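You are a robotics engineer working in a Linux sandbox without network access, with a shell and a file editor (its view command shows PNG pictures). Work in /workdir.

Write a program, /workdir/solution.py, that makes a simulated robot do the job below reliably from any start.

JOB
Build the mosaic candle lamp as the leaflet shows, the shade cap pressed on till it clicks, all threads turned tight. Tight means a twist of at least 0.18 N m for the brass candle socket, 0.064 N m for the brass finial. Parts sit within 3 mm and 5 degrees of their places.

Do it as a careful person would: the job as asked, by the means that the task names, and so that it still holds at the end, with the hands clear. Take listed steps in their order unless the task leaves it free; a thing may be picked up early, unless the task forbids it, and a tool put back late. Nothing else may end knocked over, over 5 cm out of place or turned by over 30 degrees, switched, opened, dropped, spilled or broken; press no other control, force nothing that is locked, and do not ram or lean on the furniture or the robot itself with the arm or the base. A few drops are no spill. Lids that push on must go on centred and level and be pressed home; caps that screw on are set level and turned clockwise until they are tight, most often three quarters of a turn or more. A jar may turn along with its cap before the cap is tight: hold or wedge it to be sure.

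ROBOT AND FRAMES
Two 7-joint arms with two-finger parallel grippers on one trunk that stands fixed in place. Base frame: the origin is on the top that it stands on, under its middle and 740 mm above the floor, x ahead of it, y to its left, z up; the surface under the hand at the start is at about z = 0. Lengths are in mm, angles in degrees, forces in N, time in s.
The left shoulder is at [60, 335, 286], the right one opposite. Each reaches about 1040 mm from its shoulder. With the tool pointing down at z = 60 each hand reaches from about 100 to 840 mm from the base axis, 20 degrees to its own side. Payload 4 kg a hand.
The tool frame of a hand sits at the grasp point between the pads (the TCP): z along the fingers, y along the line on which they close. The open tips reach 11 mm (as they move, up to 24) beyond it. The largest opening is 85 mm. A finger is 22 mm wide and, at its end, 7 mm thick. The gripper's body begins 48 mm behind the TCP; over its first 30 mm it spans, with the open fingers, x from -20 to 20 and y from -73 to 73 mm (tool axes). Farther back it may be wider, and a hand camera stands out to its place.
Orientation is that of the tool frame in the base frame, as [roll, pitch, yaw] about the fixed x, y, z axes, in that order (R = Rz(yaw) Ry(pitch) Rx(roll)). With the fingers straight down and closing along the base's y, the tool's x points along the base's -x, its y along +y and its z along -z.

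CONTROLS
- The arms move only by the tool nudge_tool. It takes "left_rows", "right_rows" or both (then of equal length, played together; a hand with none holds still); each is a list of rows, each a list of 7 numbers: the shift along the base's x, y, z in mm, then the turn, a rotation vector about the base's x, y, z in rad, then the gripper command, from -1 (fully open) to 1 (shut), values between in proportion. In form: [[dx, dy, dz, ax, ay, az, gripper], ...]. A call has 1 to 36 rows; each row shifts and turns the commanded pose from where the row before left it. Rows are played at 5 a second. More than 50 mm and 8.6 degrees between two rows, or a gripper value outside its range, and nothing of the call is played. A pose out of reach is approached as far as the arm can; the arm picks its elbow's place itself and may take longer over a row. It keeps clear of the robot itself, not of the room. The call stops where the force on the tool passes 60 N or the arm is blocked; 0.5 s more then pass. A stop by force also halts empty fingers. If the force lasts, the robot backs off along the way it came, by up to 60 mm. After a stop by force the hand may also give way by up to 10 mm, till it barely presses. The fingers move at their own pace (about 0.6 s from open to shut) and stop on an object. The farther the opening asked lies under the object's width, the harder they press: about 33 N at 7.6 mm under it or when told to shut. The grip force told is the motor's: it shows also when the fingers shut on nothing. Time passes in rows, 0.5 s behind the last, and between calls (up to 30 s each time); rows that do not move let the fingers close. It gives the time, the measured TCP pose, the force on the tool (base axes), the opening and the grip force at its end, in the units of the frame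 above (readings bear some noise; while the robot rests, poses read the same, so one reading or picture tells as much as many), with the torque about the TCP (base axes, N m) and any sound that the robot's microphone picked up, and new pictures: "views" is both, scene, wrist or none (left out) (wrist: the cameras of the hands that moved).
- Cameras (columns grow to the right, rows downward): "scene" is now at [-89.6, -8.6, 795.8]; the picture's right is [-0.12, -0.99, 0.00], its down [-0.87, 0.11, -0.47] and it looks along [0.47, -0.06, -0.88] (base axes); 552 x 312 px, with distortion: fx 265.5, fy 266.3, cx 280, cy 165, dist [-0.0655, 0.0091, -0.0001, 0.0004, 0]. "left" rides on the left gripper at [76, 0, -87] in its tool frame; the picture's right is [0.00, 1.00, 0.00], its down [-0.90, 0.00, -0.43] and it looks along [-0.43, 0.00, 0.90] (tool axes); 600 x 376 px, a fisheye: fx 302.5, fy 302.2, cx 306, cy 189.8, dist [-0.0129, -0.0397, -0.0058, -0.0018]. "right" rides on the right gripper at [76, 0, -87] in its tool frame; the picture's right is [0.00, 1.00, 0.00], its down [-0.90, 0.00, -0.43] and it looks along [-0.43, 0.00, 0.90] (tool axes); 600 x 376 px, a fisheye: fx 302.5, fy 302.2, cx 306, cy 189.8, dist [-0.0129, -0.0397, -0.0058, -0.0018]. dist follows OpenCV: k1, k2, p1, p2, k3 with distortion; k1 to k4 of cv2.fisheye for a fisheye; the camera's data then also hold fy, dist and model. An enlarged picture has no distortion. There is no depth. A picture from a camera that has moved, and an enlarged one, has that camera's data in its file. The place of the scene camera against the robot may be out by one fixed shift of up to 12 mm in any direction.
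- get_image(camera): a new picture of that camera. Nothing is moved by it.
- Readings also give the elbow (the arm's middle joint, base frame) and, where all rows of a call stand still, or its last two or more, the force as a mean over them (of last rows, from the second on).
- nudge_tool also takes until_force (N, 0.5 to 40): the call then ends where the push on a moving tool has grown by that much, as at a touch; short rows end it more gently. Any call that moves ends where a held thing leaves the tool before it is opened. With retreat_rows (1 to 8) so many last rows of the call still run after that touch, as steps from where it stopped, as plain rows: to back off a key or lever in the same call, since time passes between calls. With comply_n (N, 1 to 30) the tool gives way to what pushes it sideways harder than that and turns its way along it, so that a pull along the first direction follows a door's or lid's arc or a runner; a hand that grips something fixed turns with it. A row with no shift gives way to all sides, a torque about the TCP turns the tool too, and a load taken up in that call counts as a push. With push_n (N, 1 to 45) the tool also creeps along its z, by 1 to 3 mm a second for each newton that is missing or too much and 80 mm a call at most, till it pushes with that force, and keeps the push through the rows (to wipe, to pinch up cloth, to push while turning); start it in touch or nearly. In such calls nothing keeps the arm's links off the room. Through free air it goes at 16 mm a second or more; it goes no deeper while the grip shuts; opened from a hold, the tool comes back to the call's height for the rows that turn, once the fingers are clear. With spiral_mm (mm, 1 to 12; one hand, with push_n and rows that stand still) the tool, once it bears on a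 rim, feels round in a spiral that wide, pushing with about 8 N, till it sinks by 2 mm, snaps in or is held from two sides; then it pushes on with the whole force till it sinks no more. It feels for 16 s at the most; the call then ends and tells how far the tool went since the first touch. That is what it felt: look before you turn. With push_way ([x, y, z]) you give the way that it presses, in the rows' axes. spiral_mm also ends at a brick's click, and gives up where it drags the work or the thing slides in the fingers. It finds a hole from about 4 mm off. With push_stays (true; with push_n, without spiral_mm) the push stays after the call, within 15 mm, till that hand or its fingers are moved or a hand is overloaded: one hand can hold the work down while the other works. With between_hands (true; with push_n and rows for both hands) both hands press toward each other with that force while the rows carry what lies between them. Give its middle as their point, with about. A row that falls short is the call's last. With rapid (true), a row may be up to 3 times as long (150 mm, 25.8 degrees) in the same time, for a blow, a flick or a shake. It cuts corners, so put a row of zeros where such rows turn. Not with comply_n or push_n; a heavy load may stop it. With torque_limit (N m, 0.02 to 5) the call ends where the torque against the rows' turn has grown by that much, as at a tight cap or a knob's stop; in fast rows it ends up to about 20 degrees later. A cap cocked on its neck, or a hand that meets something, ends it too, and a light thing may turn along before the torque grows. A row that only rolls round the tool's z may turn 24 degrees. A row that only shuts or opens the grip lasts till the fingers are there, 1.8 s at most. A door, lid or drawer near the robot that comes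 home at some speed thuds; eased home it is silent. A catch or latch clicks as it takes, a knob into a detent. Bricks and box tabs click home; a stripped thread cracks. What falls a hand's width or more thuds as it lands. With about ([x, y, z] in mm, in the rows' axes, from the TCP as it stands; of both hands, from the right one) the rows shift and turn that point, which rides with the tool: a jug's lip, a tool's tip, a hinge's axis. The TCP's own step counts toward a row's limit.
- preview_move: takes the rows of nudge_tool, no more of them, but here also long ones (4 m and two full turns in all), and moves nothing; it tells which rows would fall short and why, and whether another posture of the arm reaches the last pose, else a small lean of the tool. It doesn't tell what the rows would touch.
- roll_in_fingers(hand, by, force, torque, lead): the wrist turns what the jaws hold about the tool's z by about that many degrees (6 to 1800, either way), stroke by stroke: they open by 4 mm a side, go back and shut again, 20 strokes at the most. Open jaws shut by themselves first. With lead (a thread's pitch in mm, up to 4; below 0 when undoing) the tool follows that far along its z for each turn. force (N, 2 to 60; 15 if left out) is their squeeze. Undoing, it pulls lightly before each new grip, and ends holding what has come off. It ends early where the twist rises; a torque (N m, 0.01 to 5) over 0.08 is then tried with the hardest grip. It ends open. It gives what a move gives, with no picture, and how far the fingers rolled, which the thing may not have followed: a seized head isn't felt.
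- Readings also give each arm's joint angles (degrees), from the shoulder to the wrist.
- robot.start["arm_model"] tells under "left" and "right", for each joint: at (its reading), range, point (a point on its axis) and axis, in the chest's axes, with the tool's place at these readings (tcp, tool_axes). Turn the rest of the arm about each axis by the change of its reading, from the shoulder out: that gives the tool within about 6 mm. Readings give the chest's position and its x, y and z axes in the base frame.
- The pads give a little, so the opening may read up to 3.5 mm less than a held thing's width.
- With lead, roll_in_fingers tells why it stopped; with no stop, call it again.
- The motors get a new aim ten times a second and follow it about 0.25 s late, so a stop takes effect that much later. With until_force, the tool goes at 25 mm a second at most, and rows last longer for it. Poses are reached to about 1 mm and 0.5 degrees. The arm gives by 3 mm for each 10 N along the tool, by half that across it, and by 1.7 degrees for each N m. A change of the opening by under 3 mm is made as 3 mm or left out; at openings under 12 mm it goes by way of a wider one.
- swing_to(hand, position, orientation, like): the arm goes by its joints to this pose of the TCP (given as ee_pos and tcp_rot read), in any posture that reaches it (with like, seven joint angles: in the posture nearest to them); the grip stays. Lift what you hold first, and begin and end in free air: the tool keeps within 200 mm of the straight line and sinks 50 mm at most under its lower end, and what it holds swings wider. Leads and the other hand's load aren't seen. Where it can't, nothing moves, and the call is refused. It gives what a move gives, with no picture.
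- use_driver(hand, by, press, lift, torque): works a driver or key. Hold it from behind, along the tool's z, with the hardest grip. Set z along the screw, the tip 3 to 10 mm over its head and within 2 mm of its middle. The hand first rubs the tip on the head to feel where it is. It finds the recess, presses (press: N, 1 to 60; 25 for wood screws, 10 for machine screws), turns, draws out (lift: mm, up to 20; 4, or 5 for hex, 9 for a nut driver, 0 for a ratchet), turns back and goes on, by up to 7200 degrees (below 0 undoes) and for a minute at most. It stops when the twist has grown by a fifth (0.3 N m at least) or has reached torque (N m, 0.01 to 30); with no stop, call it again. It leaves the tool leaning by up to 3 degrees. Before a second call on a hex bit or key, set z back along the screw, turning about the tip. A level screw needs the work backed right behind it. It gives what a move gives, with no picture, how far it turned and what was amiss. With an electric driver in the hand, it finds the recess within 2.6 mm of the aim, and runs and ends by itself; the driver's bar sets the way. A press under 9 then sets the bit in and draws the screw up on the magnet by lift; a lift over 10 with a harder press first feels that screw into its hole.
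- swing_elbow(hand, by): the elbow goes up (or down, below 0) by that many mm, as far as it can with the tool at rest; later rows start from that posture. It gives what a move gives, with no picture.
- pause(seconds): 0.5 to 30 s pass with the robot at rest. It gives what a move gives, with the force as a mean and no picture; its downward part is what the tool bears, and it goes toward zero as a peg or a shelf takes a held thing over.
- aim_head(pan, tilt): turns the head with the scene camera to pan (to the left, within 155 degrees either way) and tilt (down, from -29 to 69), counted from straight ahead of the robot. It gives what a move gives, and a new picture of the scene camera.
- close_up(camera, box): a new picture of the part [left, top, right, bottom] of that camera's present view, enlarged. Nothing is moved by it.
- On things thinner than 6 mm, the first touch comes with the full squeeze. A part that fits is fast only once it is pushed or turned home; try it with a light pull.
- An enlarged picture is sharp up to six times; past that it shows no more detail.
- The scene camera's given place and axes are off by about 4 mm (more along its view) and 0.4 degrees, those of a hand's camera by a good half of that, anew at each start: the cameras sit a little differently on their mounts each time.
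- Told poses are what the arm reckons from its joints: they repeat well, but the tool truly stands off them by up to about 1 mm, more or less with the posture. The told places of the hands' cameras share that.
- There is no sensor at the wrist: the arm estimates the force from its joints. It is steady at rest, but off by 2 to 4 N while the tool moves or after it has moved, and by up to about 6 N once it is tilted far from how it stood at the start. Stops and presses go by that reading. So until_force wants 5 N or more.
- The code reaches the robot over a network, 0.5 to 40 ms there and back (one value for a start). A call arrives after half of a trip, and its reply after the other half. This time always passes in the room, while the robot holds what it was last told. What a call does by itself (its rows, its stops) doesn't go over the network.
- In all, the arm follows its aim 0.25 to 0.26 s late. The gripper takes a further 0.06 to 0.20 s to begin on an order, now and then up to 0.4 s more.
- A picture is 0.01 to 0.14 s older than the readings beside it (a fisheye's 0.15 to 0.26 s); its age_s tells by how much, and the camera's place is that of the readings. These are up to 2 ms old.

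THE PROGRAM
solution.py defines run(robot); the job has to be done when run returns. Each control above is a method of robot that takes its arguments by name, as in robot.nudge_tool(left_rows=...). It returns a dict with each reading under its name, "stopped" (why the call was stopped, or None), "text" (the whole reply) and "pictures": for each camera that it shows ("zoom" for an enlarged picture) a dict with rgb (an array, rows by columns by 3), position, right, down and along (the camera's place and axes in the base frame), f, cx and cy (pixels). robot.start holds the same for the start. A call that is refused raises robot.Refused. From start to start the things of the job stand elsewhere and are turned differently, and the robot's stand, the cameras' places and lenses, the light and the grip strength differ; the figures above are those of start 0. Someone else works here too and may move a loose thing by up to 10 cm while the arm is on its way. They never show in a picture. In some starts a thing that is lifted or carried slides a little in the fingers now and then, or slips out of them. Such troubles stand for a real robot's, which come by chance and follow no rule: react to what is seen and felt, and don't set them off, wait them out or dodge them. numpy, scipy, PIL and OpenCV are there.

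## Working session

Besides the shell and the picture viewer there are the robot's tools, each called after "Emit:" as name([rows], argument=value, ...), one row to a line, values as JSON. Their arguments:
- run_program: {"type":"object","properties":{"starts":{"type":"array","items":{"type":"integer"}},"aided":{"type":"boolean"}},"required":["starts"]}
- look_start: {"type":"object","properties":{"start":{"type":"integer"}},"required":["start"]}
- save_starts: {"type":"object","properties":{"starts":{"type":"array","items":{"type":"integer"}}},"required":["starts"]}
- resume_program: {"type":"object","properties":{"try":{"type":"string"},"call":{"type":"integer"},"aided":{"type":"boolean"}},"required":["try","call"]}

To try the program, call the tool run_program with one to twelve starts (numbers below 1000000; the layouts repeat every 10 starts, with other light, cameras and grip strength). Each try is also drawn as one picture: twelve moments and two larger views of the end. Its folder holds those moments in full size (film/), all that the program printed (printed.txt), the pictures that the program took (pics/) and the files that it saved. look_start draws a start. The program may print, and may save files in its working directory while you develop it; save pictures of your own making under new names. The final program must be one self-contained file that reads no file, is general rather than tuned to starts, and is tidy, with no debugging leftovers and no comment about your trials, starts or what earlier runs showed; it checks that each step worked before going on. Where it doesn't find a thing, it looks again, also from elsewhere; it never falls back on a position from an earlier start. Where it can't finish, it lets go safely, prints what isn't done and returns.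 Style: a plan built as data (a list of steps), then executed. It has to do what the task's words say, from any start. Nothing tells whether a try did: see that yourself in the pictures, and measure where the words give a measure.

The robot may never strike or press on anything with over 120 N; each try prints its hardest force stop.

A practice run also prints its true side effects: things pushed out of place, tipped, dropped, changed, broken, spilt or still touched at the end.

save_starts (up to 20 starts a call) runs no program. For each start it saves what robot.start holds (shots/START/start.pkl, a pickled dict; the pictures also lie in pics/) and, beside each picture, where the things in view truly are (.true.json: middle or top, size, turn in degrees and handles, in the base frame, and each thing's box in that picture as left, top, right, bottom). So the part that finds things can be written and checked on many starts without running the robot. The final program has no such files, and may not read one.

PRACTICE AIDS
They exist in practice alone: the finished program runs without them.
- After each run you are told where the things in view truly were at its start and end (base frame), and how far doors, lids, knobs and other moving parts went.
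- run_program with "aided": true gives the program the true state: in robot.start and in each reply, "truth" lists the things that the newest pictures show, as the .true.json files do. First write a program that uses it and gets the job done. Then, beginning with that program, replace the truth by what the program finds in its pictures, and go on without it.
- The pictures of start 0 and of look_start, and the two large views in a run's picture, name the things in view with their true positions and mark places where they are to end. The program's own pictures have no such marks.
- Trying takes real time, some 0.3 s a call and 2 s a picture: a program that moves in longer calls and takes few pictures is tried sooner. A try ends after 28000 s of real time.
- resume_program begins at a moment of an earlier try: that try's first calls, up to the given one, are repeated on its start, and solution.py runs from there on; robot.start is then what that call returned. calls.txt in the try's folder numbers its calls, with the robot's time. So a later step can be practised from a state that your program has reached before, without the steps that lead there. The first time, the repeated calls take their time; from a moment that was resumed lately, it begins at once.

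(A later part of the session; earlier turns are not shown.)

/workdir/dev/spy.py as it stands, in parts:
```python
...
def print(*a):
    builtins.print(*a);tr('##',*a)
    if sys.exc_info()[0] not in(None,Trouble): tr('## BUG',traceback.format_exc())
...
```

```bash
cd /workdir && cat > dev/t.sh <<'E'
#!/bin/bash
# t.sh run pattern n [skip]
grep -A$3 -m1 "$2" /workdir/runs/$1/trace.txt | grep -v "close_up\|get_image" | tail -n +${4:-1} | sed -E 's/F \[[^]]*\] Tz \S+//; s/ +/ /g' | cut -c1-165
E
chmod +x dev/t.sh; dev/t.sh 029_start1030 "DROP candle \[" 24; echo; dev/t.sh 029_start1031 "DROP finial" 50 | grep -v recognise
```

```text
## DROP candle [ 472.3 -244.2 245.8]
 #317 593.2 r 18 [440.3, -139.7, 210.9] [180, 0, 42] w 0.0 30 q [24, 21, -3, 99, 2, 60, 14] el 678 travel<carry_to_lamp<lower_onto_lamp<put thud 
 #318 594.0 r 1 [440.5, -139.8, 211.2] [180, 0, 42] w 0.0 30 q [24, 21, -3, 99, 2, 60, 14] el 678 travel<carry_to_lamp<lower_onto_lamp 
## While trying to stand the candle in its socket: the candle slipped out of the fingers.
 #319 594.9 r 1 [440.5, -139.8, 211.2] [180, 0, 42] w 14.0 0 q [24, 21, -3, 99, 2, 60, 14] el 678 grip<empty_hands<carry 
 #320 596.0 r 3 [482.5, -101.8, 222.5] [-180, 0, 42] w 85.0 0 q [26, 28, -3, 86, 1, 66, 13] el 659 travel<round_the_lamp<inspect 
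CHANGE short lamp candle [480.0, -270.0, 19.0] -> [438.0, -254.0, 12.0] tilt 90
 > fit_near foot mark 0.91 [ 441.2 -139.1 0. ] err [-0.8 0.9 0. ] tilt 0.0/0
 > fit_near candle mark 0.53 [ 441.3 -139. 145.5] err [ 3. 115. 155.] tilt 0.6/90
 > inspect candle 4.5
## While trying to stand the candle in its socket: the candle sits 5 mm above its seat.
 #324 598.5 r 1 [482.5, -101.9, 222.5] [-180, 0, 42] w 85.0 0 q [26, 28, -3, 86, 1, 66, 13] el 659 grip<empty_hands<carry 
 #325 600.2 r 3 [440.4, -138.8, 231.2] [180, 0, 42] w 43.6 0 q [24, 20, -4, 97, 2, 63, 14] el 681 travel<take<fetch 
 > fit_near candle mark 0.30 [ 445.8 -135.1 145.5] err [ 7.5 118.9 155. ] tilt 0.6/90
 > still_there False
## While trying to stand the candle in its socket: the candle is not where it was.
 #328 602.4 r 1 [440.5, -138.8, 231.2] [180, 0, 42] w 43.6 0 q [24, 20, -4, 97, 2, 63, 14] el 681 grip<empty_hands<carry 
 > fit_near candle mark 0.29 [ 445.8 -135.2 145.5] err [ 7.6 118.9 155. ] tilt 0.6/90
 > still_there False
## While trying to stand the candle in its socket: the candle is not where it was.
 #331 604.6 r 1 [440.5, -138.8, 231.2] [180, 0, 42] w 43.6 0 q [24, 20, -4, 97, 2, 63, 14] el 681 grip<empty_hands<carry 

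## DROP finial [ 327.6 -158. 115. ]
 #417 755.9 r 36 [341.0, -5.3, 215.8] [-180, -35, 156] w 0.0 22 q [170, -65, 93, 87, 30, 83, 82] el 471 travel<set_down<rearrange<fetch thud 
 #418 756.6 r 1 [341.1, -5.4, 216.3] [-180, -35, 156] w 0.0 22 q [170, -65, 93, 88, 30, 83, 82] el 471 travel<set_down<rearrange 
## While trying to start the finial on the cap: the finial slipped out of the fingers.
 #419 757.7 r 1 [341.1, -5.4, 216.3] [-180, -35, 156] w 14.0 0 q [170, -65, 93, 88, 30, 83, 82] el 471 grip<empty_hands<carry 
 #420 759.8 r 7 [336.6, -2.5, 196.9] [-180, -16, 107] w 84.7 0 q [168, -38, 106, 109, 30, 51, 34] el 622 travel<search<locate 
 #421 761.5 r 7 [334.1, -0.9, 186.9] [-180, -7, 85] w 84.7 0 q [175, -49, 93, 108, 53, 69, -13] el 565 travel<search<locate 
 #422 763.5 r 7 [464.3, -138.5, 334.2] [-180, 0, 39] w 84.7 0 q [159, -38, 96, 80, 38, 94, -19] el 619 travel<round_the_lamp<locate_on_foot 
CHANGE brass finial [336.0, -166.0, 20.0] -> [338.0, -164.0, 20.0] tilt 0
 #425 767.5 r 12 [394.9, -123.6, 332.7] [179, 0, 119] w 84.7 0 q [159, -46, 75, 91, 46, 100, 40] el 582 travel<round_the_lamp<locate_on_foot 
 #428 773.6 r 22 [464.3, -207.6, 333.1] [-180, 0, -41] w 84.7 0 q [152, -23, 118, 85, 20, 84, -76] el 674 travel<round_the_lamp<locate_on_foot 
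 > fit_on_foot BEST finial mark 0.29 [ 401.1 -138.3 16.1] err [64.9 31.3 15.3] tilt 17.6/0
 > fit_on_foot BEST finial mark 0.87 [ 387.8 -236.1 48.6] err [ 52. -68.1 9.9] tilt 166.5/0
 > fit_on_foot BEST finial mark 0.67 [ 384.6 -191.8 15.8] err [ 43.4 -30.6 15.5] tilt 12.4/0
## While trying to start the finial on the cap: the right hand did not arrive: it fell short.
 #431 795.8 r 1 [464.2, -207.6, 333.0] [-180, 0, -41] w 84.7 0 q [152, -23, 118, 85, 20, 84, -76] el 674 grip<empty_hands<carry 
 #432 799.0 r 18 [348.4, -25.5, 286.3] [-180, 0, 53] w 84.7 0 q [175, -42, 91, 93, 42, 87, -33] el 604 travel<search<locate 
 #433 800.8 r 6 [465.0, -138.1, 333.1] [-180, 0, 39] w 84.7 0 q [160, -42, 91, 80, 42, 97, -23] el 602 travel<round_the_lamp<locate_on_foot 
 #436 804.8 r 12 [394.3, -125.1, 333.6] [180, 0, 119] w 84.7 0 q [158, -45, 76, 91, 44, 99, 41] el 586 travel<round_the_lamp<locate_on_foot 
 #439 810.9 r 22 [463.8, -209.2, 333.4] [-180, 0, -41] w 84.7 0 q [153, -23, 120, 85, 20, 84, -75] el 675 travel<round_the_lamp<locate_on_foot 
 > fit_on_foot BEST finial mark 0.29 [ 400.7 -138.4 16.1] err [64. 30.6 15.5] tilt 15.2/0
 > fit_on_foot BEST finial mark 0.87 [ 392.7 -226.8 9.6] err [ 52. -66.6 9.2] tilt 13.6/0
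 > fit_on_foot BEST finial mark 0.68 [ 383.9 -191.6 15.9] err [ 42.6 -30.3 15.5] tilt 12.7/0
## While trying to start the finial on the cap: the right hand did not arrive: it fell short.
 #442 833.2 r 1 [463.8, -209.3, 333.3] [-180, 0, -41] w 84.7 0 q [153, -23, 120, 85, 20, 84, -74] el 675 grip<empty_hands<carry 
 #443 836.5 r 18 [347.4, -24.1, 286.8] [-180, 0, 54] w 84.7 0 q [176, -37, 97, 93, 36, 83, -27] el 627 travel<search<locate 
 #444 838.2 r 6 [464.3, -138.0, 332.7] [-180, 0, 39] w 84.7 0 q [159, -38, 98, 80, 37, 93, -18] el 621 travel<round_the_lamp<locate_on_foot 
 #447 842.0 r 11 [395.1, -124.7, 334.0] [180, 0, 119] w 84.7 0 q [158, -45, 76, 90, 44, 99, 41] el 588 travel<round_the_lamp<locate_on_foot 
 #450 848.1 r 22 [464.8, -208.4, 333.8] [-180, 0, -41] w 84.7 0 q [153, -23, 120, 85, 20, 83, -75] el 676 travel<round_the_lamp<locate_on_foot 
 > fit_on_foot BEST finial mark 0.48 [ 338.9 -149. 44.7] err [ 4.9 12.7 6. ] tilt 166.5/0
 > fit_on_foot BEST finial mark 0.85 [ 392.2 -226.5 10.3] err [ 51.6 -66.3 9.9] tilt 13.6/0
 > fit_on_foot BEST finial mark 0.75 [ 377.1 -198.7 54.1] err [ 41.4 -30.5 15.5] tilt 165.8/0
## While trying to start the finial on the cap: the right hand did not arrive: it fell short.
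 #453 870.3 r 1 [464.7, -208.5, 334.0] [-180, 0, -41] w 84.7 0 q [153, -23, 120, 85, 20, 83, -75] el 676 grip<empty_hands<carry 
 #454 873.7 r 17 [349.0, -25.9, 265.2] [-180, 0, 52] w 84.7 0 q [175, -44, 91, 95, 44, 85, -36] el 594 travel<search<locate 
 #455 875.4 r 6 [464.6, -138.8, 333.8] [180, 0, 39] w 84.7 0 q [159, -43, 90, 80, 43, 97, -24] el 599 travel<round_the_lamp<locate_on_foot 
 #458 879.3 r 11 [394.7, -123.9, 333.4] [180, 0, 119] w 84.7 0 q [159, -46, 75, 90, 45, 100, 40] el 583 travel<round_the_lamp<locate_on_foot 
 #461 885.1 r 21 [462.8, -207.8, 333.6] [-180, 0, -41] w 84.7 0 q [152, -23, 118, 85, 20, 84, -76] el 675 travel<round_the_lamp<locate_on_foot 
 > fit_on_foot BEST finial mark 0.92 [ 335. -150.2 43.6] err [ 1.3 12.9 5. ] tilt 167.3/0
```

```bash
cd /workdir && grep -B32 -A6 -m1 "fell short" runs/029_start1036/trace.txt | grep -v "close_up\|get_image" | sed -E 's/F \[[^]]*\] Tz \S+//; s/ +/ /g' | cut -c1-165; echo;  grep -B22 -A3 -m1 "no free way" runs/029_start1037/trace.txt | grep -v "close_up\|get_image" | sed -E 's/F \[[^]]*\] Tz \S+//; s/ +/ /g' | cut -c1-165
```

```text
 > recognise fallen of 1 at [102.4 147.7]: shade 0.10 [191.1 160.7 53.3] err [-64.9 70.4 -5. ] tilt 89.3/0
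 > recognise upright of 1 at [-30. 180.3]: blue bead 0.68 [-30.9 179.6 -0. ] err [-428.9 163.6 -4. ] tilt 0.0/84
 > recognise fallen of 1 at [-30. 180.3]: blue bead 0.90 [-30.8 179.5 17.6] err [-428.8 163.5 -4.4] tilt 179.9/84
 #190 321.4 r 25 [-31.7, 179.8, 117.5] [-180, 0, 25] w 84.6 0 q [94, 40, -10, 87, 8, 54, -82] el 611 travel<look_at<locate 
 > recognise upright of 1 at [-30.8 179.5]: blue bead 0.76 [-31. 179.7 0. ] err [-429. 163.7 -4. ] tilt 0.0/84
 > recognise fallen of 1 at [-30.8 179.5]: blue bead 0.90 [-31. 179.7 18.4] err [-429. 163.7 -3.6] tilt 179.7/84
 #193 preview every row is in reach
 #194 327.2 r 7 [-22.3, 178.4, 66.7] [180, 30, -14] w 46.0 0 q [67, 47, -23, 100, -23, 35, -78] el 577 travel<take<rearrange 
 #195 327.9 r 1 [-21.7, 178.5, 66.9] [180, 30, -14] w 46.0 0 q [67, 47, -23, 100, -23, 35, -78] el 577 travel<take<rearrange 
 > fit_near blue bead mark 0.69 [-30.7 179.7 18.4] err [-428.7 163.7 -3.6] tilt 179.7/84
 > still_there True
 #198 331.6 r 9 [-22.3, 177.5, 27.1] [-180, 30, -14] w 46.0 0 q [66, 52, -24, 101, -24, 29, -75] el 550 approach<take<rearrange<fetch 
 #199 332.5 r 1 [-22.3, 177.4, 26.9] [-180, 30, -14] w 25.7 23 q [66, 52, -24, 101, -24, 29, -75] el 550 grip<close_on<take<rearrange<fetch 
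 #200 335.0 r 7 [-21.9, 177.1, 158.4] [-180, 30, -14] w 25.7 23 q [67, 36, -22, 97, -23, 46, -84] el 625 travel<set_down<rearrange 
 #201 336.9 r 7 [73.9, 117.6, 203.8] [180, 24, -1] w 25.7 23 q [58, 30, -21, 93, -14, 64, -72] el 649 travel<set_down<rearrange 
 #202 338.9 r 7 [186.8, 48.2, 234.6] [-180, 17, 14] w 25.7 23 q [47, 26, -22, 92, -4, 74, -52] el 665 travel<set_down<rearrange 
 #203 340.8 r 7 [299.2, -20.9, 265.0] [-180, 9, 30] w 25.7 23 q [34, 21, -21, 91, 4, 78, -26] el 679 travel<set_down<rearrange 
 #204 342.7 r 7 [412.5, -90.8, 296.8] [180, 1, 45] w 25.7 23 q [20, 19, -20, 86, 7, 77, 4] el 684 travel<set_down<rearrange 
 #205 344.6 r 7 [326.2, -44.5, 273.9] [-180, -12, 82] w 25.7 24 q [13, 9, -31, 106, -4, 56, 40] el 701 travel<set_down<rearrange 
 #206 346.6 r 7 [208.5, 20.0, 243.0] [180, -28, 123] w 25.7 24 q [8, 13, -44, 116, -23, 48, 86] el 696 travel<set_down<rearrange 
 #207 348.5 r 7 [89.5, 84.2, 212.2] [180, -42, 163] w 25.7 23 q [23, 38, -52, 105, -16, 53, 104] el 618 travel<set_down<rearrange 
 #208 350.4 r 7 [-28.2, 149.1, 181.5] [180, -58, -156] w 25.7 23 q [53, 67, -53, 69, -5, 84, 112] el 457 travel<set_down<rearrange 
 #209 352.5 r 0 [-28.0, 148.0, 181.9] [180, -58, -157] w 25.7 23 q [68, 56, -15, 70, -34, 92, 134] el 522 swing_elbow 
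 #210 354.4 r 7 [-42.6, 156.5, 70.8] [180, -60, -152] w 25.7 23 q [71, 70, -15, 63, -30, 90, 139] el 430 travel<set_down<rearrange 
 #211 355.4 r 2 [-42.3, 156.3, 53.1] [180, -60, -152] w 25.7 23 q [71, 72, -15, 62, -30, 89, 140] el 418 travel<set_down<rearrange 
 #212 358.3 r 12 [-45.0, 158.5, 23.5] [-180, -60, -151] w 25.7 23 q [72, 76, -14, 58, -30, 90, 141] el 388 approach<set_down<rearrange<fetch 
 #213 359.2 r 1 [-45.1, 158.5, 22.1] [-180, -60, -151] w 42.1 0 q [72, 76, -14, 58, -30, 89, 141] el 388 grip<let_go<set_down<rearrange<fetch 
 #214 361.0 r 6 [-44.5, 158.6, 152.6] [-180, -60, -151] w 42.1 0 q [72, 63, -15, 62, -32, 96, 134] el 477 travel<look_at<locate 
 #215 362.1 r 2 [-44.8, 158.6, 152.1] [-180, -60, -151] w 42.1 0 q [72, 63, -15, 62, -32, 96, 134] el 476 travel<round_the_lamp<locate_on_foot 
## While trying to slide the blue bead onto the rod: the right hand did not arrive: it fell short.
 #216 362.8 r 1 [-44.8, 158.6, 152.1] [-180, -60, -151] w 42.1 0 q [72, 63, -15, 62, -32, 96, 134] el 476 grip<empty_hands<carry 
 #217 363.9 r 3 [-44.8, 158.6, 152.1] [-180, -60, -151] w 42.1 0 q [72, 63, -15, 62, -32, 96, 134] el 476 travel<look_at<locate 
 #218 365.0 r 2 [-44.8, 158.6, 152.1] [-180, -60, -151] w 42.1 0 q [72, 63, -15, 62, -32, 96, 134] el 476 travel<round_the_lamp<locate_on_foot 
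## While trying to slide the blue bead onto the rod: the right hand did not arrive: it fell short.
 #219 365.7 r 1 [-44.8, 158.6, 152.1] [-180, -60, -151] w 42.1 0 q [72, 63, -15, 62, -32, 96, 134] el 476 grip<empty_hands<carry 
 #220 366.9 r 3 [-44.8, 158.6, 152.1] [-180, -60, -151] w 42.1 0 q [72, 63, -15, 62, -32, 96, 134] el 476 travel<look_at<locate 

 > recognise upright of 1 at [179.8 150.4]: blue bead 0.26 [176.8 147.7 0. ] err [-2.2 -2.3 -4. ] tilt 0.0/90
 > recognise fallen of 1 at [179.8 150.4]: blue bead 0.91 [187.3 149.9 13.6] err [-0.6 -0.6 0.5] tilt 90.9/90
 #123 166.6 r 13 [178.4, 150.3, 121.7] [-180, 0, 1] w 84.7 0 q [108, 45, 54, 94, -40, 62, -41] el 579 travel<look_at<locate 
 > recognise upright of 1 at [178.3 149.4]: blue bead 0.32 [175.6 149.2 0. ] err [-3.4 -0.8 -4. ] tilt 0.0/90
 > recognise fallen of 1 at [178.3 149.4]: blue bead 0.94 [169.4 148.7 13. ] err [-0.6 -0.7 0.2] tilt 88.7/90
 #126 preview every row is in reach
 #127 171.3 r 6 [189.1, 150.0, 69.1] [-180, 35, 4] w 45.8 0 q [76, 58, 36, 78, -53, 87, -23] el 504 travel<take<rearrange 
 #128 172.7 r 0 [189.3, 150.5, 69.3] [-180, 35, 4] w 45.8 0 q [67, 55, 18, 77, -42, 79, -31] el 524 swing_elbow 
 > fit_near blue bead mark 0.59 [168.8 149.5 13. ] err [-1.2 -0. 0.2] tilt 88.7/90
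 > still_there True
 #130 175.5 r 10 [189.1, 149.2, 27.0] [180, 35, 4] w 45.8 0 q [67, 59, 17, 78, -42, 76, -29] el 500 approach<take<rearrange<fetch 
 #131 177.1 r 1 [189.0, 149.0, 27.3] [-180, 35, 3] w 26.9 43 q [67, 59, 17, 78, -43, 75, -29] el 501 grip<close_on<take<rearrange<fetch 
 #132 179.1 r 7 [154.0, 148.3, 53.6] [-180, -3, 6] w 25.5 42 q [101, 45, 33, 99, -30, 44, -49] el 582 travel<set_down<rearrange 
 #133 184.1 r 7 [104.8, 147.4, 54.0] [180, -55, 8] w 25.5 42 q [98, 62, -28, 97, 75, 85, -161] el 488 travel<set_down<rearrange 
 #134 185.0 r 0 [105.0, 147.1, 53.5] [180, -55, 8] w 25.5 42 q [98, 62, -28, 97, 75, 85, -161] el 488 swing_elbow 
 #135 185.7 r 1 [105.0, 147.1, 53.6] [180, -55, 8] w 25.5 42 q [98, 62, -28, 97, 75, 85, -161] el 488 travel<set_down<rearrange 
 #136 186.5 r 0 [105.0, 147.1, 53.6] [180, -55, 8] w 25.5 42 q [98, 62, -28, 97, 75, 85, -161] el 488 swing_elbow 
 #137 189.3 r 11 [105.2, 147.3, 23.5] [-180, -55, 8] w 25.5 42 q [98, 65, -27, 96, 76, 83, -164] el 464 approach<set_down<rearrange<fetch 
 #138 190.2 r 1 [105.2, 147.3, 23.5] [-180, -55, 8] w 41.6 0 q [98, 65, -27, 96, 76, 83, -164] el 464 grip<let_go<set_down<rearrange<fetch 
## While trying to slide the blue bead onto the rod: there is no free way for the hand.
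 #139 191.7 r 1 [105.2, 147.3, 23.5] [-180, -55, 8] w 41.6 0 q [98, 65, -27, 96, 76, 83, -164] el 464 grip<empty_hands<carry 
## While trying to slide the blue bead onto the rod: there is no free way for the hand.
 #140 193.2 r 1 [105.2, 147.2, 23.5] [-180, -55, 8] w 41.6 0 q [98, 65, -27, 96, 76, 83, -164] el 464 grip<empty_hands<carry 
```

```bash
cd /workdir && grep "STEP\|##\| r [0-9]* \[" runs/029_start1031/trace.txt | awk '/STEP|##/{print;next} {match($0,/q \[[^]]*\]/); q=substr($0,RSTART+3,RLENGTH-4); split(q,a,", "); if ((a[3]-p>12)||(p-a[3]>12)) print; p=a[3]}' | sed -E 's/F \[[^]]*\] Tz \S+//; s/ +/ /g' | cut -c1-150 | sed -n '1,200p' | tail -n +28 | head -64
```

```text
 #265 395.0 r 9 [423.4, -172.9, 205.7] [180, 0, 99] w 52.1 0 q [18, 18, -6, 104, 2, 57, 73] el 684 travel<surround<tighten 
 #267 466.1 r 0 [422.1, -174.2, 167.0] [179, 0, 159] w 47.6 0 q [73, 43, 82, 111, -47, 69, -175] el 591 screw<tighten<carry ROLLED 1020.0 in 6: None
 #268 469.1 r 12 [422.4, -174.5, 167.2] [-179, 0, -26] w 47.6 0 q [11, 22, -15, 109, 7, 50, -56] el 676 unwind<screw<tighten<carry 
 #270 473.0 r 12 [465.4, -138.3, 190.3] [-180, 0, 39] w 85.0 0 q [5, 29, -29, 96, 16, 60, 0] el 655 travel<round_the_lamp<inspect 
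 #274 477.3 r 9 [422.7, -174.3, 202.0] [180, 0, 99] w 52.5 0 q [-11, 26, -48, 104, 22, 60, 54] el 668 travel<surround<tighten 
 #276 541.1 r 0 [421.6, -173.8, 163.6] [180, 0, -89] w 47.6 0 q [55, 26, 44, 110, -22, 54, -89] el 663 screw<tighten<carry t the wrist rose to the tor
 #279 558.1 r 19 [465.7, -137.8, 189.0] [180, 0, 39] w 85.0 0 q [33, 26, 12, 97, -6, 58, 20] el 663 travel<round_the_lamp<inspect 
=== STEP stand the candle in its socket after call 282
=== STEP set the shade in its ring after call 312
 #313 595.9 r 10 [145.7, -61.8, 211.2] [180, 0, 88] w 85.0 0 q [59, 4, -14, 122, 1, 54, 14] el 705 travel<look_at<locate 
## DROP shade [196.8 -80.8 150. ]
 #325 616.9 r 11 [283.4, -115.8, 150.3] [-180, 0, 39] w 0.0 25 q [46, 14, 3, 125, -2, 42, -3] el 695 travel<carry_to_lamp<lower_onto_lamp<put 
## While trying to set the shade in its ring: the shade slipped out of the fingers.
=== STEP set the cap on the shade after call 364
=== STEP press the cap until it clicks after call 393
=== STEP start the finial on the cap after call 401
 #402 728.2 r 18 [306.2, -138.1, 128.9] [180, 20, 136] w 84.7 0 q [47, 20, -12, 127, 35, 44, 50] el 681 travel<look_at<locate 
 #410 739.4 r 7 [324.3, -155.8, 250.1] [-180, -28, -16] w 44.8 0 q [31, 0, -28, 126, 35, 52, -96] el 707 travel<take<rearrange 
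## DROP finial [ 327.6 -158. 115. ]
 #417 755.9 r 36 [341.0, -5.3, 215.8] [-180, -35, 156] w 0.0 22 q [170, -65, 93, 87, 30, 83, 82] el 471 travel<set_down<rearrange<fetch thud 
## While trying to start the finial on the cap: the finial slipped out of the fingers.
 #420 759.8 r 7 [336.6, -2.5, 196.9] [-180, -16, 107] w 84.7 0 q [168, -38, 106, 109, 30, 51, 34] el 622 travel<search<locate 
 #421 761.5 r 7 [334.1, -0.9, 186.9] [-180, -7, 85] w 84.7 0 q [175, -49, 93, 108, 53, 69, -13] el 565 travel<search<locate 
 #425 767.5 r 12 [394.9, -123.6, 332.7] [179, 0, 119] w 84.7 0 q [159, -46, 75, 91, 46, 100, 40] el 582 travel<round_the_lamp<locate_on_foot 
 #428 773.6 r 22 [464.3, -207.6, 333.1] [-180, 0, -41] w 84.7 0 q [152, -23, 118, 85, 20, 84, -76] el 674 travel<round_the_lamp<locate_on_foot 
## While trying to start the finial on the cap: the right hand did not arrive: it fell short.
 #432 799.0 r 18 [348.4, -25.5, 286.3] [-180, 0, 53] w 84.7 0 q [175, -42, 91, 93, 42, 87, -33] el 604 travel<search<locate 
 #436 804.8 r 12 [394.3, -125.1, 333.6] [180, 0, 119] w 84.7 0 q [158, -45, 76, 91, 44, 99, 41] el 586 travel<round_the_lamp<locate_on_foot 
 #439 810.9 r 22 [463.8, -209.2, 333.4] [-180, 0, -41] w 84.7 0 q [153, -23, 120, 85, 20, 84, -75] el 675 travel<round_the_lamp<locate_on_foot 
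## While trying to start the finial on the cap: the right hand did not arrive: it fell short.
 #443 836.5 r 18 [347.4, -24.1, 286.8] [-180, 0, 54] w 84.7 0 q [176, -37, 97, 93, 36, 83, -27] el 627 travel<search<locate 
 #447 842.0 r 11 [395.1, -124.7, 334.0] [180, 0, 119] w 84.7 0 q [158, -45, 76, 90, 44, 99, 41] el 588 travel<round_the_lamp<locate_on_foot 
 #450 848.1 r 22 [464.8, -208.4, 333.8] [-180, 0, -41] w 84.7 0 q [153, -23, 120, 85, 20, 83, -75] el 676 travel<round_the_lamp<locate_on_foot 
## While trying to start the finial on the cap: the right hand did not arrive: it fell short.
 #454 873.7 r 17 [349.0, -25.9, 265.2] [-180, 0, 52] w 84.7 0 q [175, -44, 91, 95, 44, 85, -36] el 594 travel<search<locate 
 #458 879.3 r 11 [394.7, -123.9, 333.4] [180, 0, 119] w 84.7 0 q [159, -46, 75, 90, 45, 100, 40] el 583 travel<round_the_lamp<locate_on_foot 
 #461 885.1 r 21 [462.8, -207.8, 333.6] [-180, 0, -41] w 84.7 0 q [152, -23, 118, 85, 20, 84, -76] el 675 travel<round_the_lamp<locate_on_foot 
## While trying to start the finial on the cap: the right hand did not arrive: it fell short.
 #465 910.7 r 17 [345.8, -24.6, 263.1] [-180, 0, 54] w 84.7 0 q [176, -41, 94, 96, 41, 82, -32] el 609 travel<search<locate 
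 #469 916.3 r 11 [394.7, -123.7, 332.7] [180, 0, 119] w 84.7 0 q [159, -45, 76, 90, 44, 99, 41] el 586 travel<round_the_lamp<locate_on_foot 
 #472 922.1 r 21 [463.0, -207.5, 333.1] [180, 0, -41] w 84.7 0 q [153, -23, 120, 85, 20, 84, -75] el 675 travel<round_the_lamp<locate_on_foot 
## While trying to start the finial on the cap: the right hand did not arrive: it fell short.
 #476 947.0 r 18 [348.4, -26.0, 285.8] [-180, 0, 53] w 84.7 0 q [176, -39, 94, 93, 39, 86, -31] el 616 travel<search<locate 
 #480 952.6 r 11 [394.8, -124.3, 332.9] [180, 0, 119] w 84.7 0 q [159, -46, 76, 90, 45, 100, 40] el 584 travel<round_the_lamp<locate_on_foot 
 #483 958.6 r 22 [463.6, -208.2, 333.4] [180, 0, -41] w 84.7 0 q [153, -23, 119, 85, 20, 84, -75] el 674 travel<round_the_lamp<locate_on_foot 
## While trying to start the finial on the cap: the right hand did not arrive: it fell short.
 #487 983.2 r 18 [347.9, -25.1, 286.9] [-180, 0, 53] w 84.7 0 q [175, -39, 94, 92, 39, 85, -30] el 617 travel<search<locate 
 #491 988.8 r 11 [394.3, -123.9, 334.4] [180, 0, 119] w 84.7 0 q [158, -45, 76, 90, 44, 99, 41] el 589 travel<round_the_lamp<locate_on_foot 
 #494 994.6 r 21 [464.3, -208.3, 332.3] [-180, 0, -41] w 84.7 0 q [153, -23, 119, 86, 20, 83, -74] el 676 travel<round_the_lamp<locate_on_foot 
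## While trying to start the finial on the cap: the right hand did not arrive: it fell short.
=== STEP let go after call 496
=== STEP take the hands clear after call 497
 #498 1018.9 r 10 [576.4, -211.8, 420.4] [180, -20, 28] w 84.7 0 q [143, -32, 98, 72, 36, 82, -9] el 646 travel<stand_clear 
## Not done: start the finial on the cap; turn the finial tight; check the lamp; take the hands clear
```

```bash
cd /workdir/dev && cat > marks.py <<'E'
import glob,re,numpy as np,sys,collections
D=collections.defaultdict(lambda:[[],[]])
for f in sorted(sum([glob.glob(f'../runs/{r}_*/trace.txt') for r in sys.argv[1:]],[])):
    who=''
    for l in open(f):
        m=re.match(r'  #\d+ pic\d+ \S+ (\w+)',l)
        if m: who=m.group(1)
        m=re.match(r'   > fit_near (.*) mark (\S+) \[.*\] err \[(.*)\]',l)
        if m:
            e=np.linalg.norm(np.array(m.group(3).split(),float));D[who,m.group(1)][int(e>6)].append(float(m.group(2)))
for k in sorted(D):
    if k[0] in('sight_fitted','still_there'): print(k,'true',len(D[k][0]),np.percentile(D[k][0] or [0],[0,10,50]).round(2),'false',len(D[k][1]),sorted(D[k][1])[-4:])
E
python marks.py 024 025 029
```

```text
('sight_fitted', 'baluster') true 24 [0.59 0.62 0.64] false 24 [0.18, 0.19, 0.2, 0.21]
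('sight_fitted', 'blue bead') true 24 [0.68 0.71 0.77] false 36 [0.28, 0.29, 0.3, 0.33]
('sight_fitted', 'candle') true 21 [0.65 0.67 0.7 ] false 19 [0.19, 0.2, 0.21, 0.53]
('sight_fitted', 'candle socket') true 88 [0.72 0.76 0.8 ] false 24 [0.2, 0.21, 0.41, 0.41]
('sight_fitted', 'dome') true 27 [0.46 0.48 0.67] false 36 [0.24, 0.24, 0.25, 0.28]
('sight_fitted', 'finial') true 86 [0.52 0.57 0.6 ] false 6 [0.03, 0.04, 0.2, 0.21]
('sight_fitted', 'red bead') true 23 [0.67 0.71 0.76] false 18 [0.25, 0.26, 0.27, 0.27]
('sight_fitted', 'shade') true 33 [0.53 0.53 0.68] false 18 [0.17, 0.19, 0.2, 0.23]
('sight_fitted', 'shade cap') true 56 [0.66 0.68 0.72] false 12 [0.25, 0.25, 0.25, 0.25]
('sight_fitted', 'shade ring') true 23 [0.68 0.7  0.74] false 36 [0.15, 0.15, 0.17, 0.18]
('still_there', 'baluster') true 10 [0.62 0.64 0.65] false 0 []
('still_there', 'blue bead') true 16 [0.58 0.59 0.63] false 1 [0.69]
('still_there', 'candle') true 12 [0.69 0.7  0.71] false 6 [0.29, 0.3, 0.3, 0.3]
('still_there', 'candle socket') true 10 [0.71 0.75 0.77] false 0 []
('still_there', 'dome') true 16 [0.63 0.64 0.68] false 1 [0.01]
('still_there', 'finial') true 7 [0.43 0.44 0.46] false 0 []
('still_there', 'red bead') true 10 [0.63 0.66 0.67] false 1 [0.02]
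('still_there', 'shade') true 12 [0.63 0.65 0.66] false 0 []
('still_there', 'shade cap') true 10 [0.58 0.6  0.64] false 0 []
('still_there', 'shade ring') true 14 [0.72 0.74 0.76] false 0 []
```

```bash
cd /workdir && grep -h -A1 "sight_fitted" runs/02[459]*/trace.txt | grep "socket mark 0.[34]" | cut -c1-120; grep -A1 "sight_fitted" runs/02[3459]*/trace.txt | grep "dome mark 0.[45]" | cut -c6-130;  grep -B1 "dome mark 0.4[678]" runs/02[459]*/trace.txt | grep pic | cut -c1-70
```

```text
   > fit_near candle socket mark 0.41 [ 441.4 -139.3  138.1] err [  97.4 -112.3  138.1] tilt 0.1/0
   > fit_near candle socket mark 0.41 [ 441.4 -139.4  138.5] err [  97.4 -112.4  138.5] tilt 0.2/0
023_start1000/trace.txt-   > fit_near dome mark 0.56 [ 442.2 -141.4   18. ] err [ 0.2 -1.4  0. ] tilt 0.2/0
023_start1001/trace.txt-   > fit_near dome mark 0.54 [ 475.4 -157.    18.1] err [-1.5  0.   0.1] tilt 0.4/0
023_start1002/trace.txt-   > fit_near dome mark 0.47 [336.4 -61.1  18. ] err [-1.6 -2.  -0. ] tilt 0.4/0
023_start1003/trace.txt-   > fit_near dome mark 0.54 [441.4 -73.3  17.9] err [-1.5 -1.2 -0.1] tilt 0.3/0
023_start1004/trace.txt-   > fit_near dome mark 0.56 [ 475.7 -119.9   17.8] err [-2.2 -0.9 -0.2] tilt 0.3/0
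023_start1005/trace.txt-   > fit_near dome mark 0.45 [389.9 -84.4  18.5] err [ 1.  -0.4  0.5] tilt 0.4/0
023_start1005/trace.txt-   > fit_near dome mark 0.55 [390.6 -84.5  17.6] err [ 1.5 -0.4 -0.4] tilt 0.4/0
023_start1006/trace.txt-   > fit_near dome mark 0.44 [ 435.3 -114.6   18.5] err [ 0.3 -1.5  0.5] tilt 0.4/0
023_start1006/trace.txt-   > fit_near dome mark 0.48 [ 435.7 -114.6   19.6] err [ 0.6 -1.6  1.6] tilt 0.3/0
023_start1007/trace.txt-   > fit_near dome mark 0.52 [ 431.2 -155.2   17.7] err [-2.8 -1.2 -0.3] tilt 0.4/0
023_start1008/trace.txt-   > fit_near dome mark 0.54 [ 465.8 -200.6   18. ] err [ 1.8 -0.5 -0. ] tilt 0.2/0
023_start1009/trace.txt-   > fit_near dome mark 0.49 [ 414.7 -147.6   18. ] err [-0.2 -0.5 -0. ] tilt 0.3/0
024_start1010/trace.txt-   > fit_near dome mark 0.50 [ 442.5 -141.9   18.4] err [-0.4 -1.8  0.4] tilt 0.4/0
024_start1011/trace.txt-   > fit_near dome mark 0.49 [ 476.3 -157.4   19.3] err [-0.6  0.6  1.3] tilt 0.3/0
024_start1012/trace.txt-   > fit_near dome mark 0.57 [337.3 -61.6  18.2] err [-0.7 -2.5  0.2] tilt 0.3/0
024_start1013/trace.txt-   > fit_near dome mark 0.56 [441.1 -74.4  17.4] err [-1.8 -2.4 -0.6] tilt 0.2/0
024_start1014/trace.txt-   > fit_near dome mark 0.48 [ 477.9 -119.1   17.8] err [-0.1 -1.  -0.2] tilt 0.2/0
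024_start1015/trace.txt-   > fit_near dome mark 0.46 [388.2 -84.5  18.1] err [-0.8 -1.4  0. ] tilt 0.4/0
024_start1016/trace.txt-   > fit_near dome mark 0.48 [ 434.4 -115.7   18.1] err [-0.6 -2.7  0.1] tilt 0.3/0
024_start1017/trace.txt-   > fit_near dome mark 0.55 [ 433.5 -153.    18. ] err [-0.5  1.  -0. ] tilt 0.2/0
024_start1018/trace.txt-   > fit_near dome mark 0.57 [ 462.2 -200.1   18.1] err [-1.7 -0.1  0.1] tilt 0.3/0
024_start1019/trace.txt-   > fit_near dome mark 0.47 [ 413.7 -150.    18.7] err [-1.2 -3.   0.7] tilt 0.3/0
runs/024_start1014/trace.txt-  #58 pic25 close_up sight_fitted<inspect
runs/024_start1015/trace.txt-  #60 pic27 close_up sight_fitted<inspect
runs/024_start1016/trace.txt-  #78 pic41 close_up sight_fitted<inspect
runs/024_start1019/trace.txt-  #64 pic29 close_up sight_fitted<inspect
```

```bash
cd /workdir && cat mk.sh && wc -l src/* dev/*.py && cat src/a_parts.py
```

```text
#!/bin/bash
# usage: mk.sh [final | extra dev files...]
cd /workdir
if [ "$1" = final ]; then cat src/?_*.py > solution.py; else cat src/?_*.py dev/spy.py "$@" > solution.py; fi
python -m py_compile solution.py && wc -l solution.py
   209 src/a_parts.py
   375 src/b_vision.py
   445 src/c_arm.py
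   566 src/d_job.py
  1556 dev/_cat.py
    48 dev/ba.py
    54 dev/ba2.py
    19 dev/ba3.py
    35 dev/bench.py
    14 dev/bend.py
    17 dev/cal.py
    17 dev/data.py
    21 dev/drop.py
    19 dev/e1.py
    12 dev/e10.py
    34 dev/e11.py
    29 dev/e12.py
    38 dev/e2.py
    36 dev/e3.py
    15 dev/e4.py
    13 dev/e5.py
    39 dev/e6.py
    12 dev/e7.py
    24 dev/e8.py
    20 dev/e9.py
     8 dev/ed.py
    15 dev/elb.py
    23 dev/held.py
    24 dev/held2.py
    20 dev/held3.py
    15 dev/leaf.py
     9 dev/leaf2.py
     7 dev/leaf3.py
     7 dev/leaf4.py
    10 dev/leaf5.py
    28 dev/leaf6.py
    37 dev/leaf7.py
     9 dev/leaf8.py
    21 dev/lib.py
    12 dev/marks.py
    31 dev/mc.py
    11 dev/mont.py
    11 dev/moves.py
    30 dev/neck.py
    27 dev/onl.py
    25 dev/onl2.py
    17 dev/onl3.py
    20 dev/rec.py
    28 dev/rec2.py
    19 dev/rect.py
    17 dev/rect2.py
    14 dev/rep.py
     1 dev/res.py
     8 dev/slips.py
    87 dev/spy.py
   192 dev/truth_job.py
    10 dev/v1.py
    82 dev/xlib.py
  4542 total
"""Builds the mosaic candle lamp with the right arm; the left one steadies the cap for the finial.

Lengths are in mm, angles in degrees, forces in N. Poses are 4 x 4 frames in the base frame.
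"""
from dataclasses import dataclass
from functools import cached_property
from itertools import product
from typing import Callable

import cv2
import numpy as np
from scipy import ndimage
from scipy.spatial import ConvexHull
from scipy.spatial.transform import Rotation


# ------------------------------------------------------------------ geometry

UP = np.array([0.0, 0.0, 1.0])


def unit(v):
    return v / (np.linalg.norm(v, axis=-1, keepdims=True) + 1e-12)


def spin(axis, degrees):
    return cv2.Rodrigues(np.radians(degrees) * np.asarray(axis, float))[0]


def rotvec(rotation):
    return Rotation.from_matrix(rotation).as_rotvec()


def frame(position=(0, 0, 0), rotation=np.eye(3)):
    pose = np.eye(4)
    pose[:3, :3], pose[:3, 3] = rotation, position
    return pose


def place(pose, points):
    return points @ pose[:3, :3].T + pose[:3, 3]


def local(pose, points):
    return (points - pose[:3, 3]) @ pose[:3, :3]


def shifted(pose, shift):
    return frame(pose[:3, 3] + shift, pose[:3, :3])


def at_height(pose, z):
    return shifted(pose, UP * (z - pose[2, 3]))


def turned(pose, rotation, pivot):
    return frame(pivot + rotation @ (pose[:3, 3] - pivot), rotation @ pose[:3, :3])


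def moved_spheres(pose, spheres):
    return np.column_stack([place(pose, spheres[:, :3]), spheres[:, 3]])


def headroom(spheres):
    """How far spheres (x, y, z, radius) stay above the table."""
    return (spheres[:, 2] - spheres[:, 3]).min()


def tilt_of(pose):
    return np.degrees(np.arccos(np.clip(pose[2, 2], -1, 1)))


def apart(a, b):
    """Level distance between two poses."""
    return np.linalg.norm(a[:2, 3] - b[:2, 3])


def tool_pose(position, heading, lean=0.0):
    """The tool with its camera facing `heading`, and its fingers raised that way by `lean`."""
    return frame(position, spin(UP, heading) @ spin([0, 1, 0], 180 - lean))


# ------------------------------------------------------------------ the parts

@dataclass(eq=False)
class Part:
    """A turned part. Its frame sits in the middle of its base, with z along its axis."""
    name: str
    colour: str
    section: list        # corners (radius, height) of its half section, anticlockwise
    rests: tuple = ()    # the tilts at which it can lie when it has fallen
    width: float = 0     # the opening at which the fingers hold it
    waist: float = 0     # height at which the fingers meet it
    collars: tuple = ()  # other places (height, width) at which they can hold it
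    grasp: float = 0     # height of the TCP when it is picked up
    entry: float = 0     # height of its base when it first meets the lamp
    seat: float = 0      # height of its base in the finished lamp
    proud: float = 0     # how far above its seat it stays until it is pressed or screwed home
    pitch: float = 0     # of its thread
    play: float = 0.15   # how far it is likely to sit off the axis
    onto: "Part" = None  # the part whose axis it shares

    CELL, MARGIN = 0.25, 50

    @cached_property
    def corners(self):
        return np.array(self.section, float)

    @property
    def radius(self):
        return self.corners[:, 0].max()

    @property
    def height(self):
        return self.corners[:, 1].max()

    @cached_property
    def field(self):
        """Signed distance from the half section, by height and radius."""
        size = (np.array([self.height + 2 * self.MARGIN, self.radius + self.MARGIN]) / self.CELL).astype(int)
        solid = np.zeros(size, np.uint8)
        cv2.fillPoly(solid, [np.int32((self.corners + [0, self.MARGIN]) / self.CELL * 16)], 1, shift=4)
        outside, inside = (cv2.distanceTransform(mask, cv2.DIST_L2, 0) for mask in (1 - solid, solid))
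        return (outside - inside) * self.CELL

    def distance(self, points):
        """Signed distance of points given in the part's frame."""
        cell = np.stack([points[..., 2] + self.MARGIN, np.hypot(points[..., 0], points[..., 1])], -1) / self.CELL
        near = np.clip(cell, 0, np.array(self.field.shape) - 1)
        index = np.rint(near).astype(int)
        return self.field[index[..., 0], index[..., 1]] + np.linalg.norm(cell - near, axis=-1) * self.CELL

    @cached_property
    def middle(self):
        """Its centre of mass."""
        rows, columns = np.nonzero(self.field < 0)
        return UP * (np.average(rows, weights=columns) * self.CELL - self.MARGIN)

    @cached_property
    def footing(self):
        """The tilt from which it still falls back on its base."""
        return np.degrees(np.arctan2(self.corners[self.corners[:, 1] == 0, 0].max(), self.middle[2]))

    @cached_property
    def spheres(self):
        """Points (x, y, z, radius 0) all over its convex hull, for checking clearances."""
        both = np.vstack([self.corners, self.corners * [-1, 1]])
        angles = np.radians(np.arange(0, 360, 30))
        return np.array([(r * np.cos(a), r * np.sin(a), z, 0)
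                         for r, z in both[ConvexHull(both).vertices] if r > 0 for a in angles])

    def on_table(self, rotation, point):
        """Its pose when it touches the table, so turned, with its middle over that point."""
        r, z = self.corners.T
        lowest = (z * rotation[2, 2] - r * np.hypot(*rotation[:2, 2])).min()
        return frame(np.r_[(point - rotation @ self.middle)[:2], -lowest], rotation)

    def attitudes(self):
        """Every way in which it can lie on the table, upright first."""
        return [spin(UP, way) @ spin([0, 1, 0], tilt)
                for tilt in (0, *self.rests) for way in (range(0, 360, 15) if tilt % 180 else [0])]


BEAD = [(4.5, 1.3), (5.7, 0), (7, 0), (10.9, 1.7), (12.7, 5), (13.5, 9), (12.7, 13), (10.9, 16.3), (7, 18), (4.5, 18)]
GLOBE = [(30.5, 18.1), (36.4, 22.3), (41.6, 27.3), (46, 32.9), (49.7, 38.9), (52.4, 45.4), (53.8, 52.5), (54, 58.8),
         (53.3, 65.5), (51.3, 72.7), (48.3, 78.5), (45.2, 84.9), (41.2, 90.7), (35.6, 95.3), (29.6, 99.5)]

FOOT = Part("foot", "brass",
            [(0, 0), (57, 0), (58, 6), (51.2, 10.5), (40, 15), (26, 18), (4, 18), (4, 134.3), (3.4, 136), (0, 136)])
DOME = Part("dome", "brass",
            [(4.5, 1.3), (5.7, 0), (26, 0), (26, 8.7), (20, 17.1), (8.2, 24), (4.5, 24)],
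            rests=(90, 150, 180), width=51, waist=4, grasp=24, entry=136, seat=18, onto=FOOT)
BLUE = Part("blue bead", "blue", BEAD,
            rests=(70, 90, 110, 180), width=26, waist=9, grasp=26, entry=136, seat=42, onto=FOOT)
BALUSTER = Part("baluster", "brass",
                [(4.5, 1.3), (5.7, 0), (10, 0), (16, 10.3), (16.6, 16.6), (8, 31.2), (7.7, 37), (11.6, 41),
                 (12.1, 44.3), (4.5, 44.3)],
                rests=(60, 99, 180), width=32, waist=14, grasp=33, entry=136, seat=60, onto=FOOT)
RED = Part("red bead", "red", BEAD,
           rests=(70, 90, 110, 180), width=26, waist=9, grasp=26, entry=136, seat=104, onto=FOOT)
RING = Part("shade ring", "brass",
            [(4.5, 1.3), (5.7, 0), (27.7, 0), (29.1, 1.4), (29.2, 15), (27.2, 15), (26, 3.9), (4.5, 3.9)],
            rests=(90, 180), width=57.3, waist=8, grasp=22, entry=136, seat=122, onto=FOOT)
SOCKET = Part("candle socket", "brass",
              [(0, 12), (4, 12), (4, 1.3), (5.3, 0), (15.6, 0), (16.5, 29), (13.5, 29), (12.4, 15), (0, 15)],
              rests=(88, 180), width=32, waist=19, grasp=38, entry=136, seat=126, proud=7.5, pitch=1.25, onto=FOOT)
CANDLE = Part("candle", "cream",
              [(0, 0), (10.7, 0), (12, 1.3), (12, 32), (11.3, 38.3), (0.6, 38.3), (0.6, 43), (0, 43)],
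              rests=(90, 180), width=23.6, waist=22, grasp=46, entry=155, seat=141, play=0.3, onto=FOOT)
SHADE = Part("shade", "mosaic",
             [(21.6, 0), (24, 0), (24, 14), *GLOBE, (21.9, 104), (21.9, 116.6), (19, 118), (18, 118), (18, 102.5),
              (21.6, 99.5)],
             rests=(56, 73, 90, 107, 124, 180), width=43.6, waist=112, collars=((7, 47.5),), grasp=125, entry=184,
             seat=126, play=2, onto=FOOT)
CAP = Part("shade cap", "brass",
           [(0, 13), (22.3, 12), (22.3, 1.5), (23.8, 0), (26, 0), (26, 13.2), (25.3, 15), (20.8, 22.3), (8.5, 27.3),
            (2.4, 27.3), (2.2, 36.6), (0, 36.6)],
           rests=(90, 141), width=52, waist=8, grasp=25, entry=244, seat=233, proud=1.3, play=0.5, onto=SHADE)
FINIAL = Part("finial", "brass",
              [(0, 10), (2.6, 10), (2.6, 1.3), (3.8, 0), (8.8, 0), (10, 1.2), (10, 12), (11.7, 16), (12.3, 20.5),
               (9.8, 26.3), (1, 39.3), (0, 39.3)],
              rests=(83, 118), width=24.4, waist=20, grasp=34, entry=269, seat=260, proud=6.5, pitch=1, onto=CAP)
PARTS = [FOOT, DOME, BLUE, BALUSTER, RED, RING, SOCKET, CANDLE, SHADE, CAP, FINIAL]

TINTS = {"brass": (0.14, -0.16), "red": (0.37, 0.03), "blue": (-0.01, 0.25), "cream": (0.06, -0.02),
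         "mosaic": (-0.01, 0.03)}      # red and blue against green, counted from the table's tint

# The leaflet is an easel. Its frame sits in the middle of its lower front edge, with x out of the front.
LEAFLET_WIDTH, LEAFLET_HEIGHT, LEAFLET_DEPTH, LEAFLET_RAKE = 420, 265, 193, 134
```

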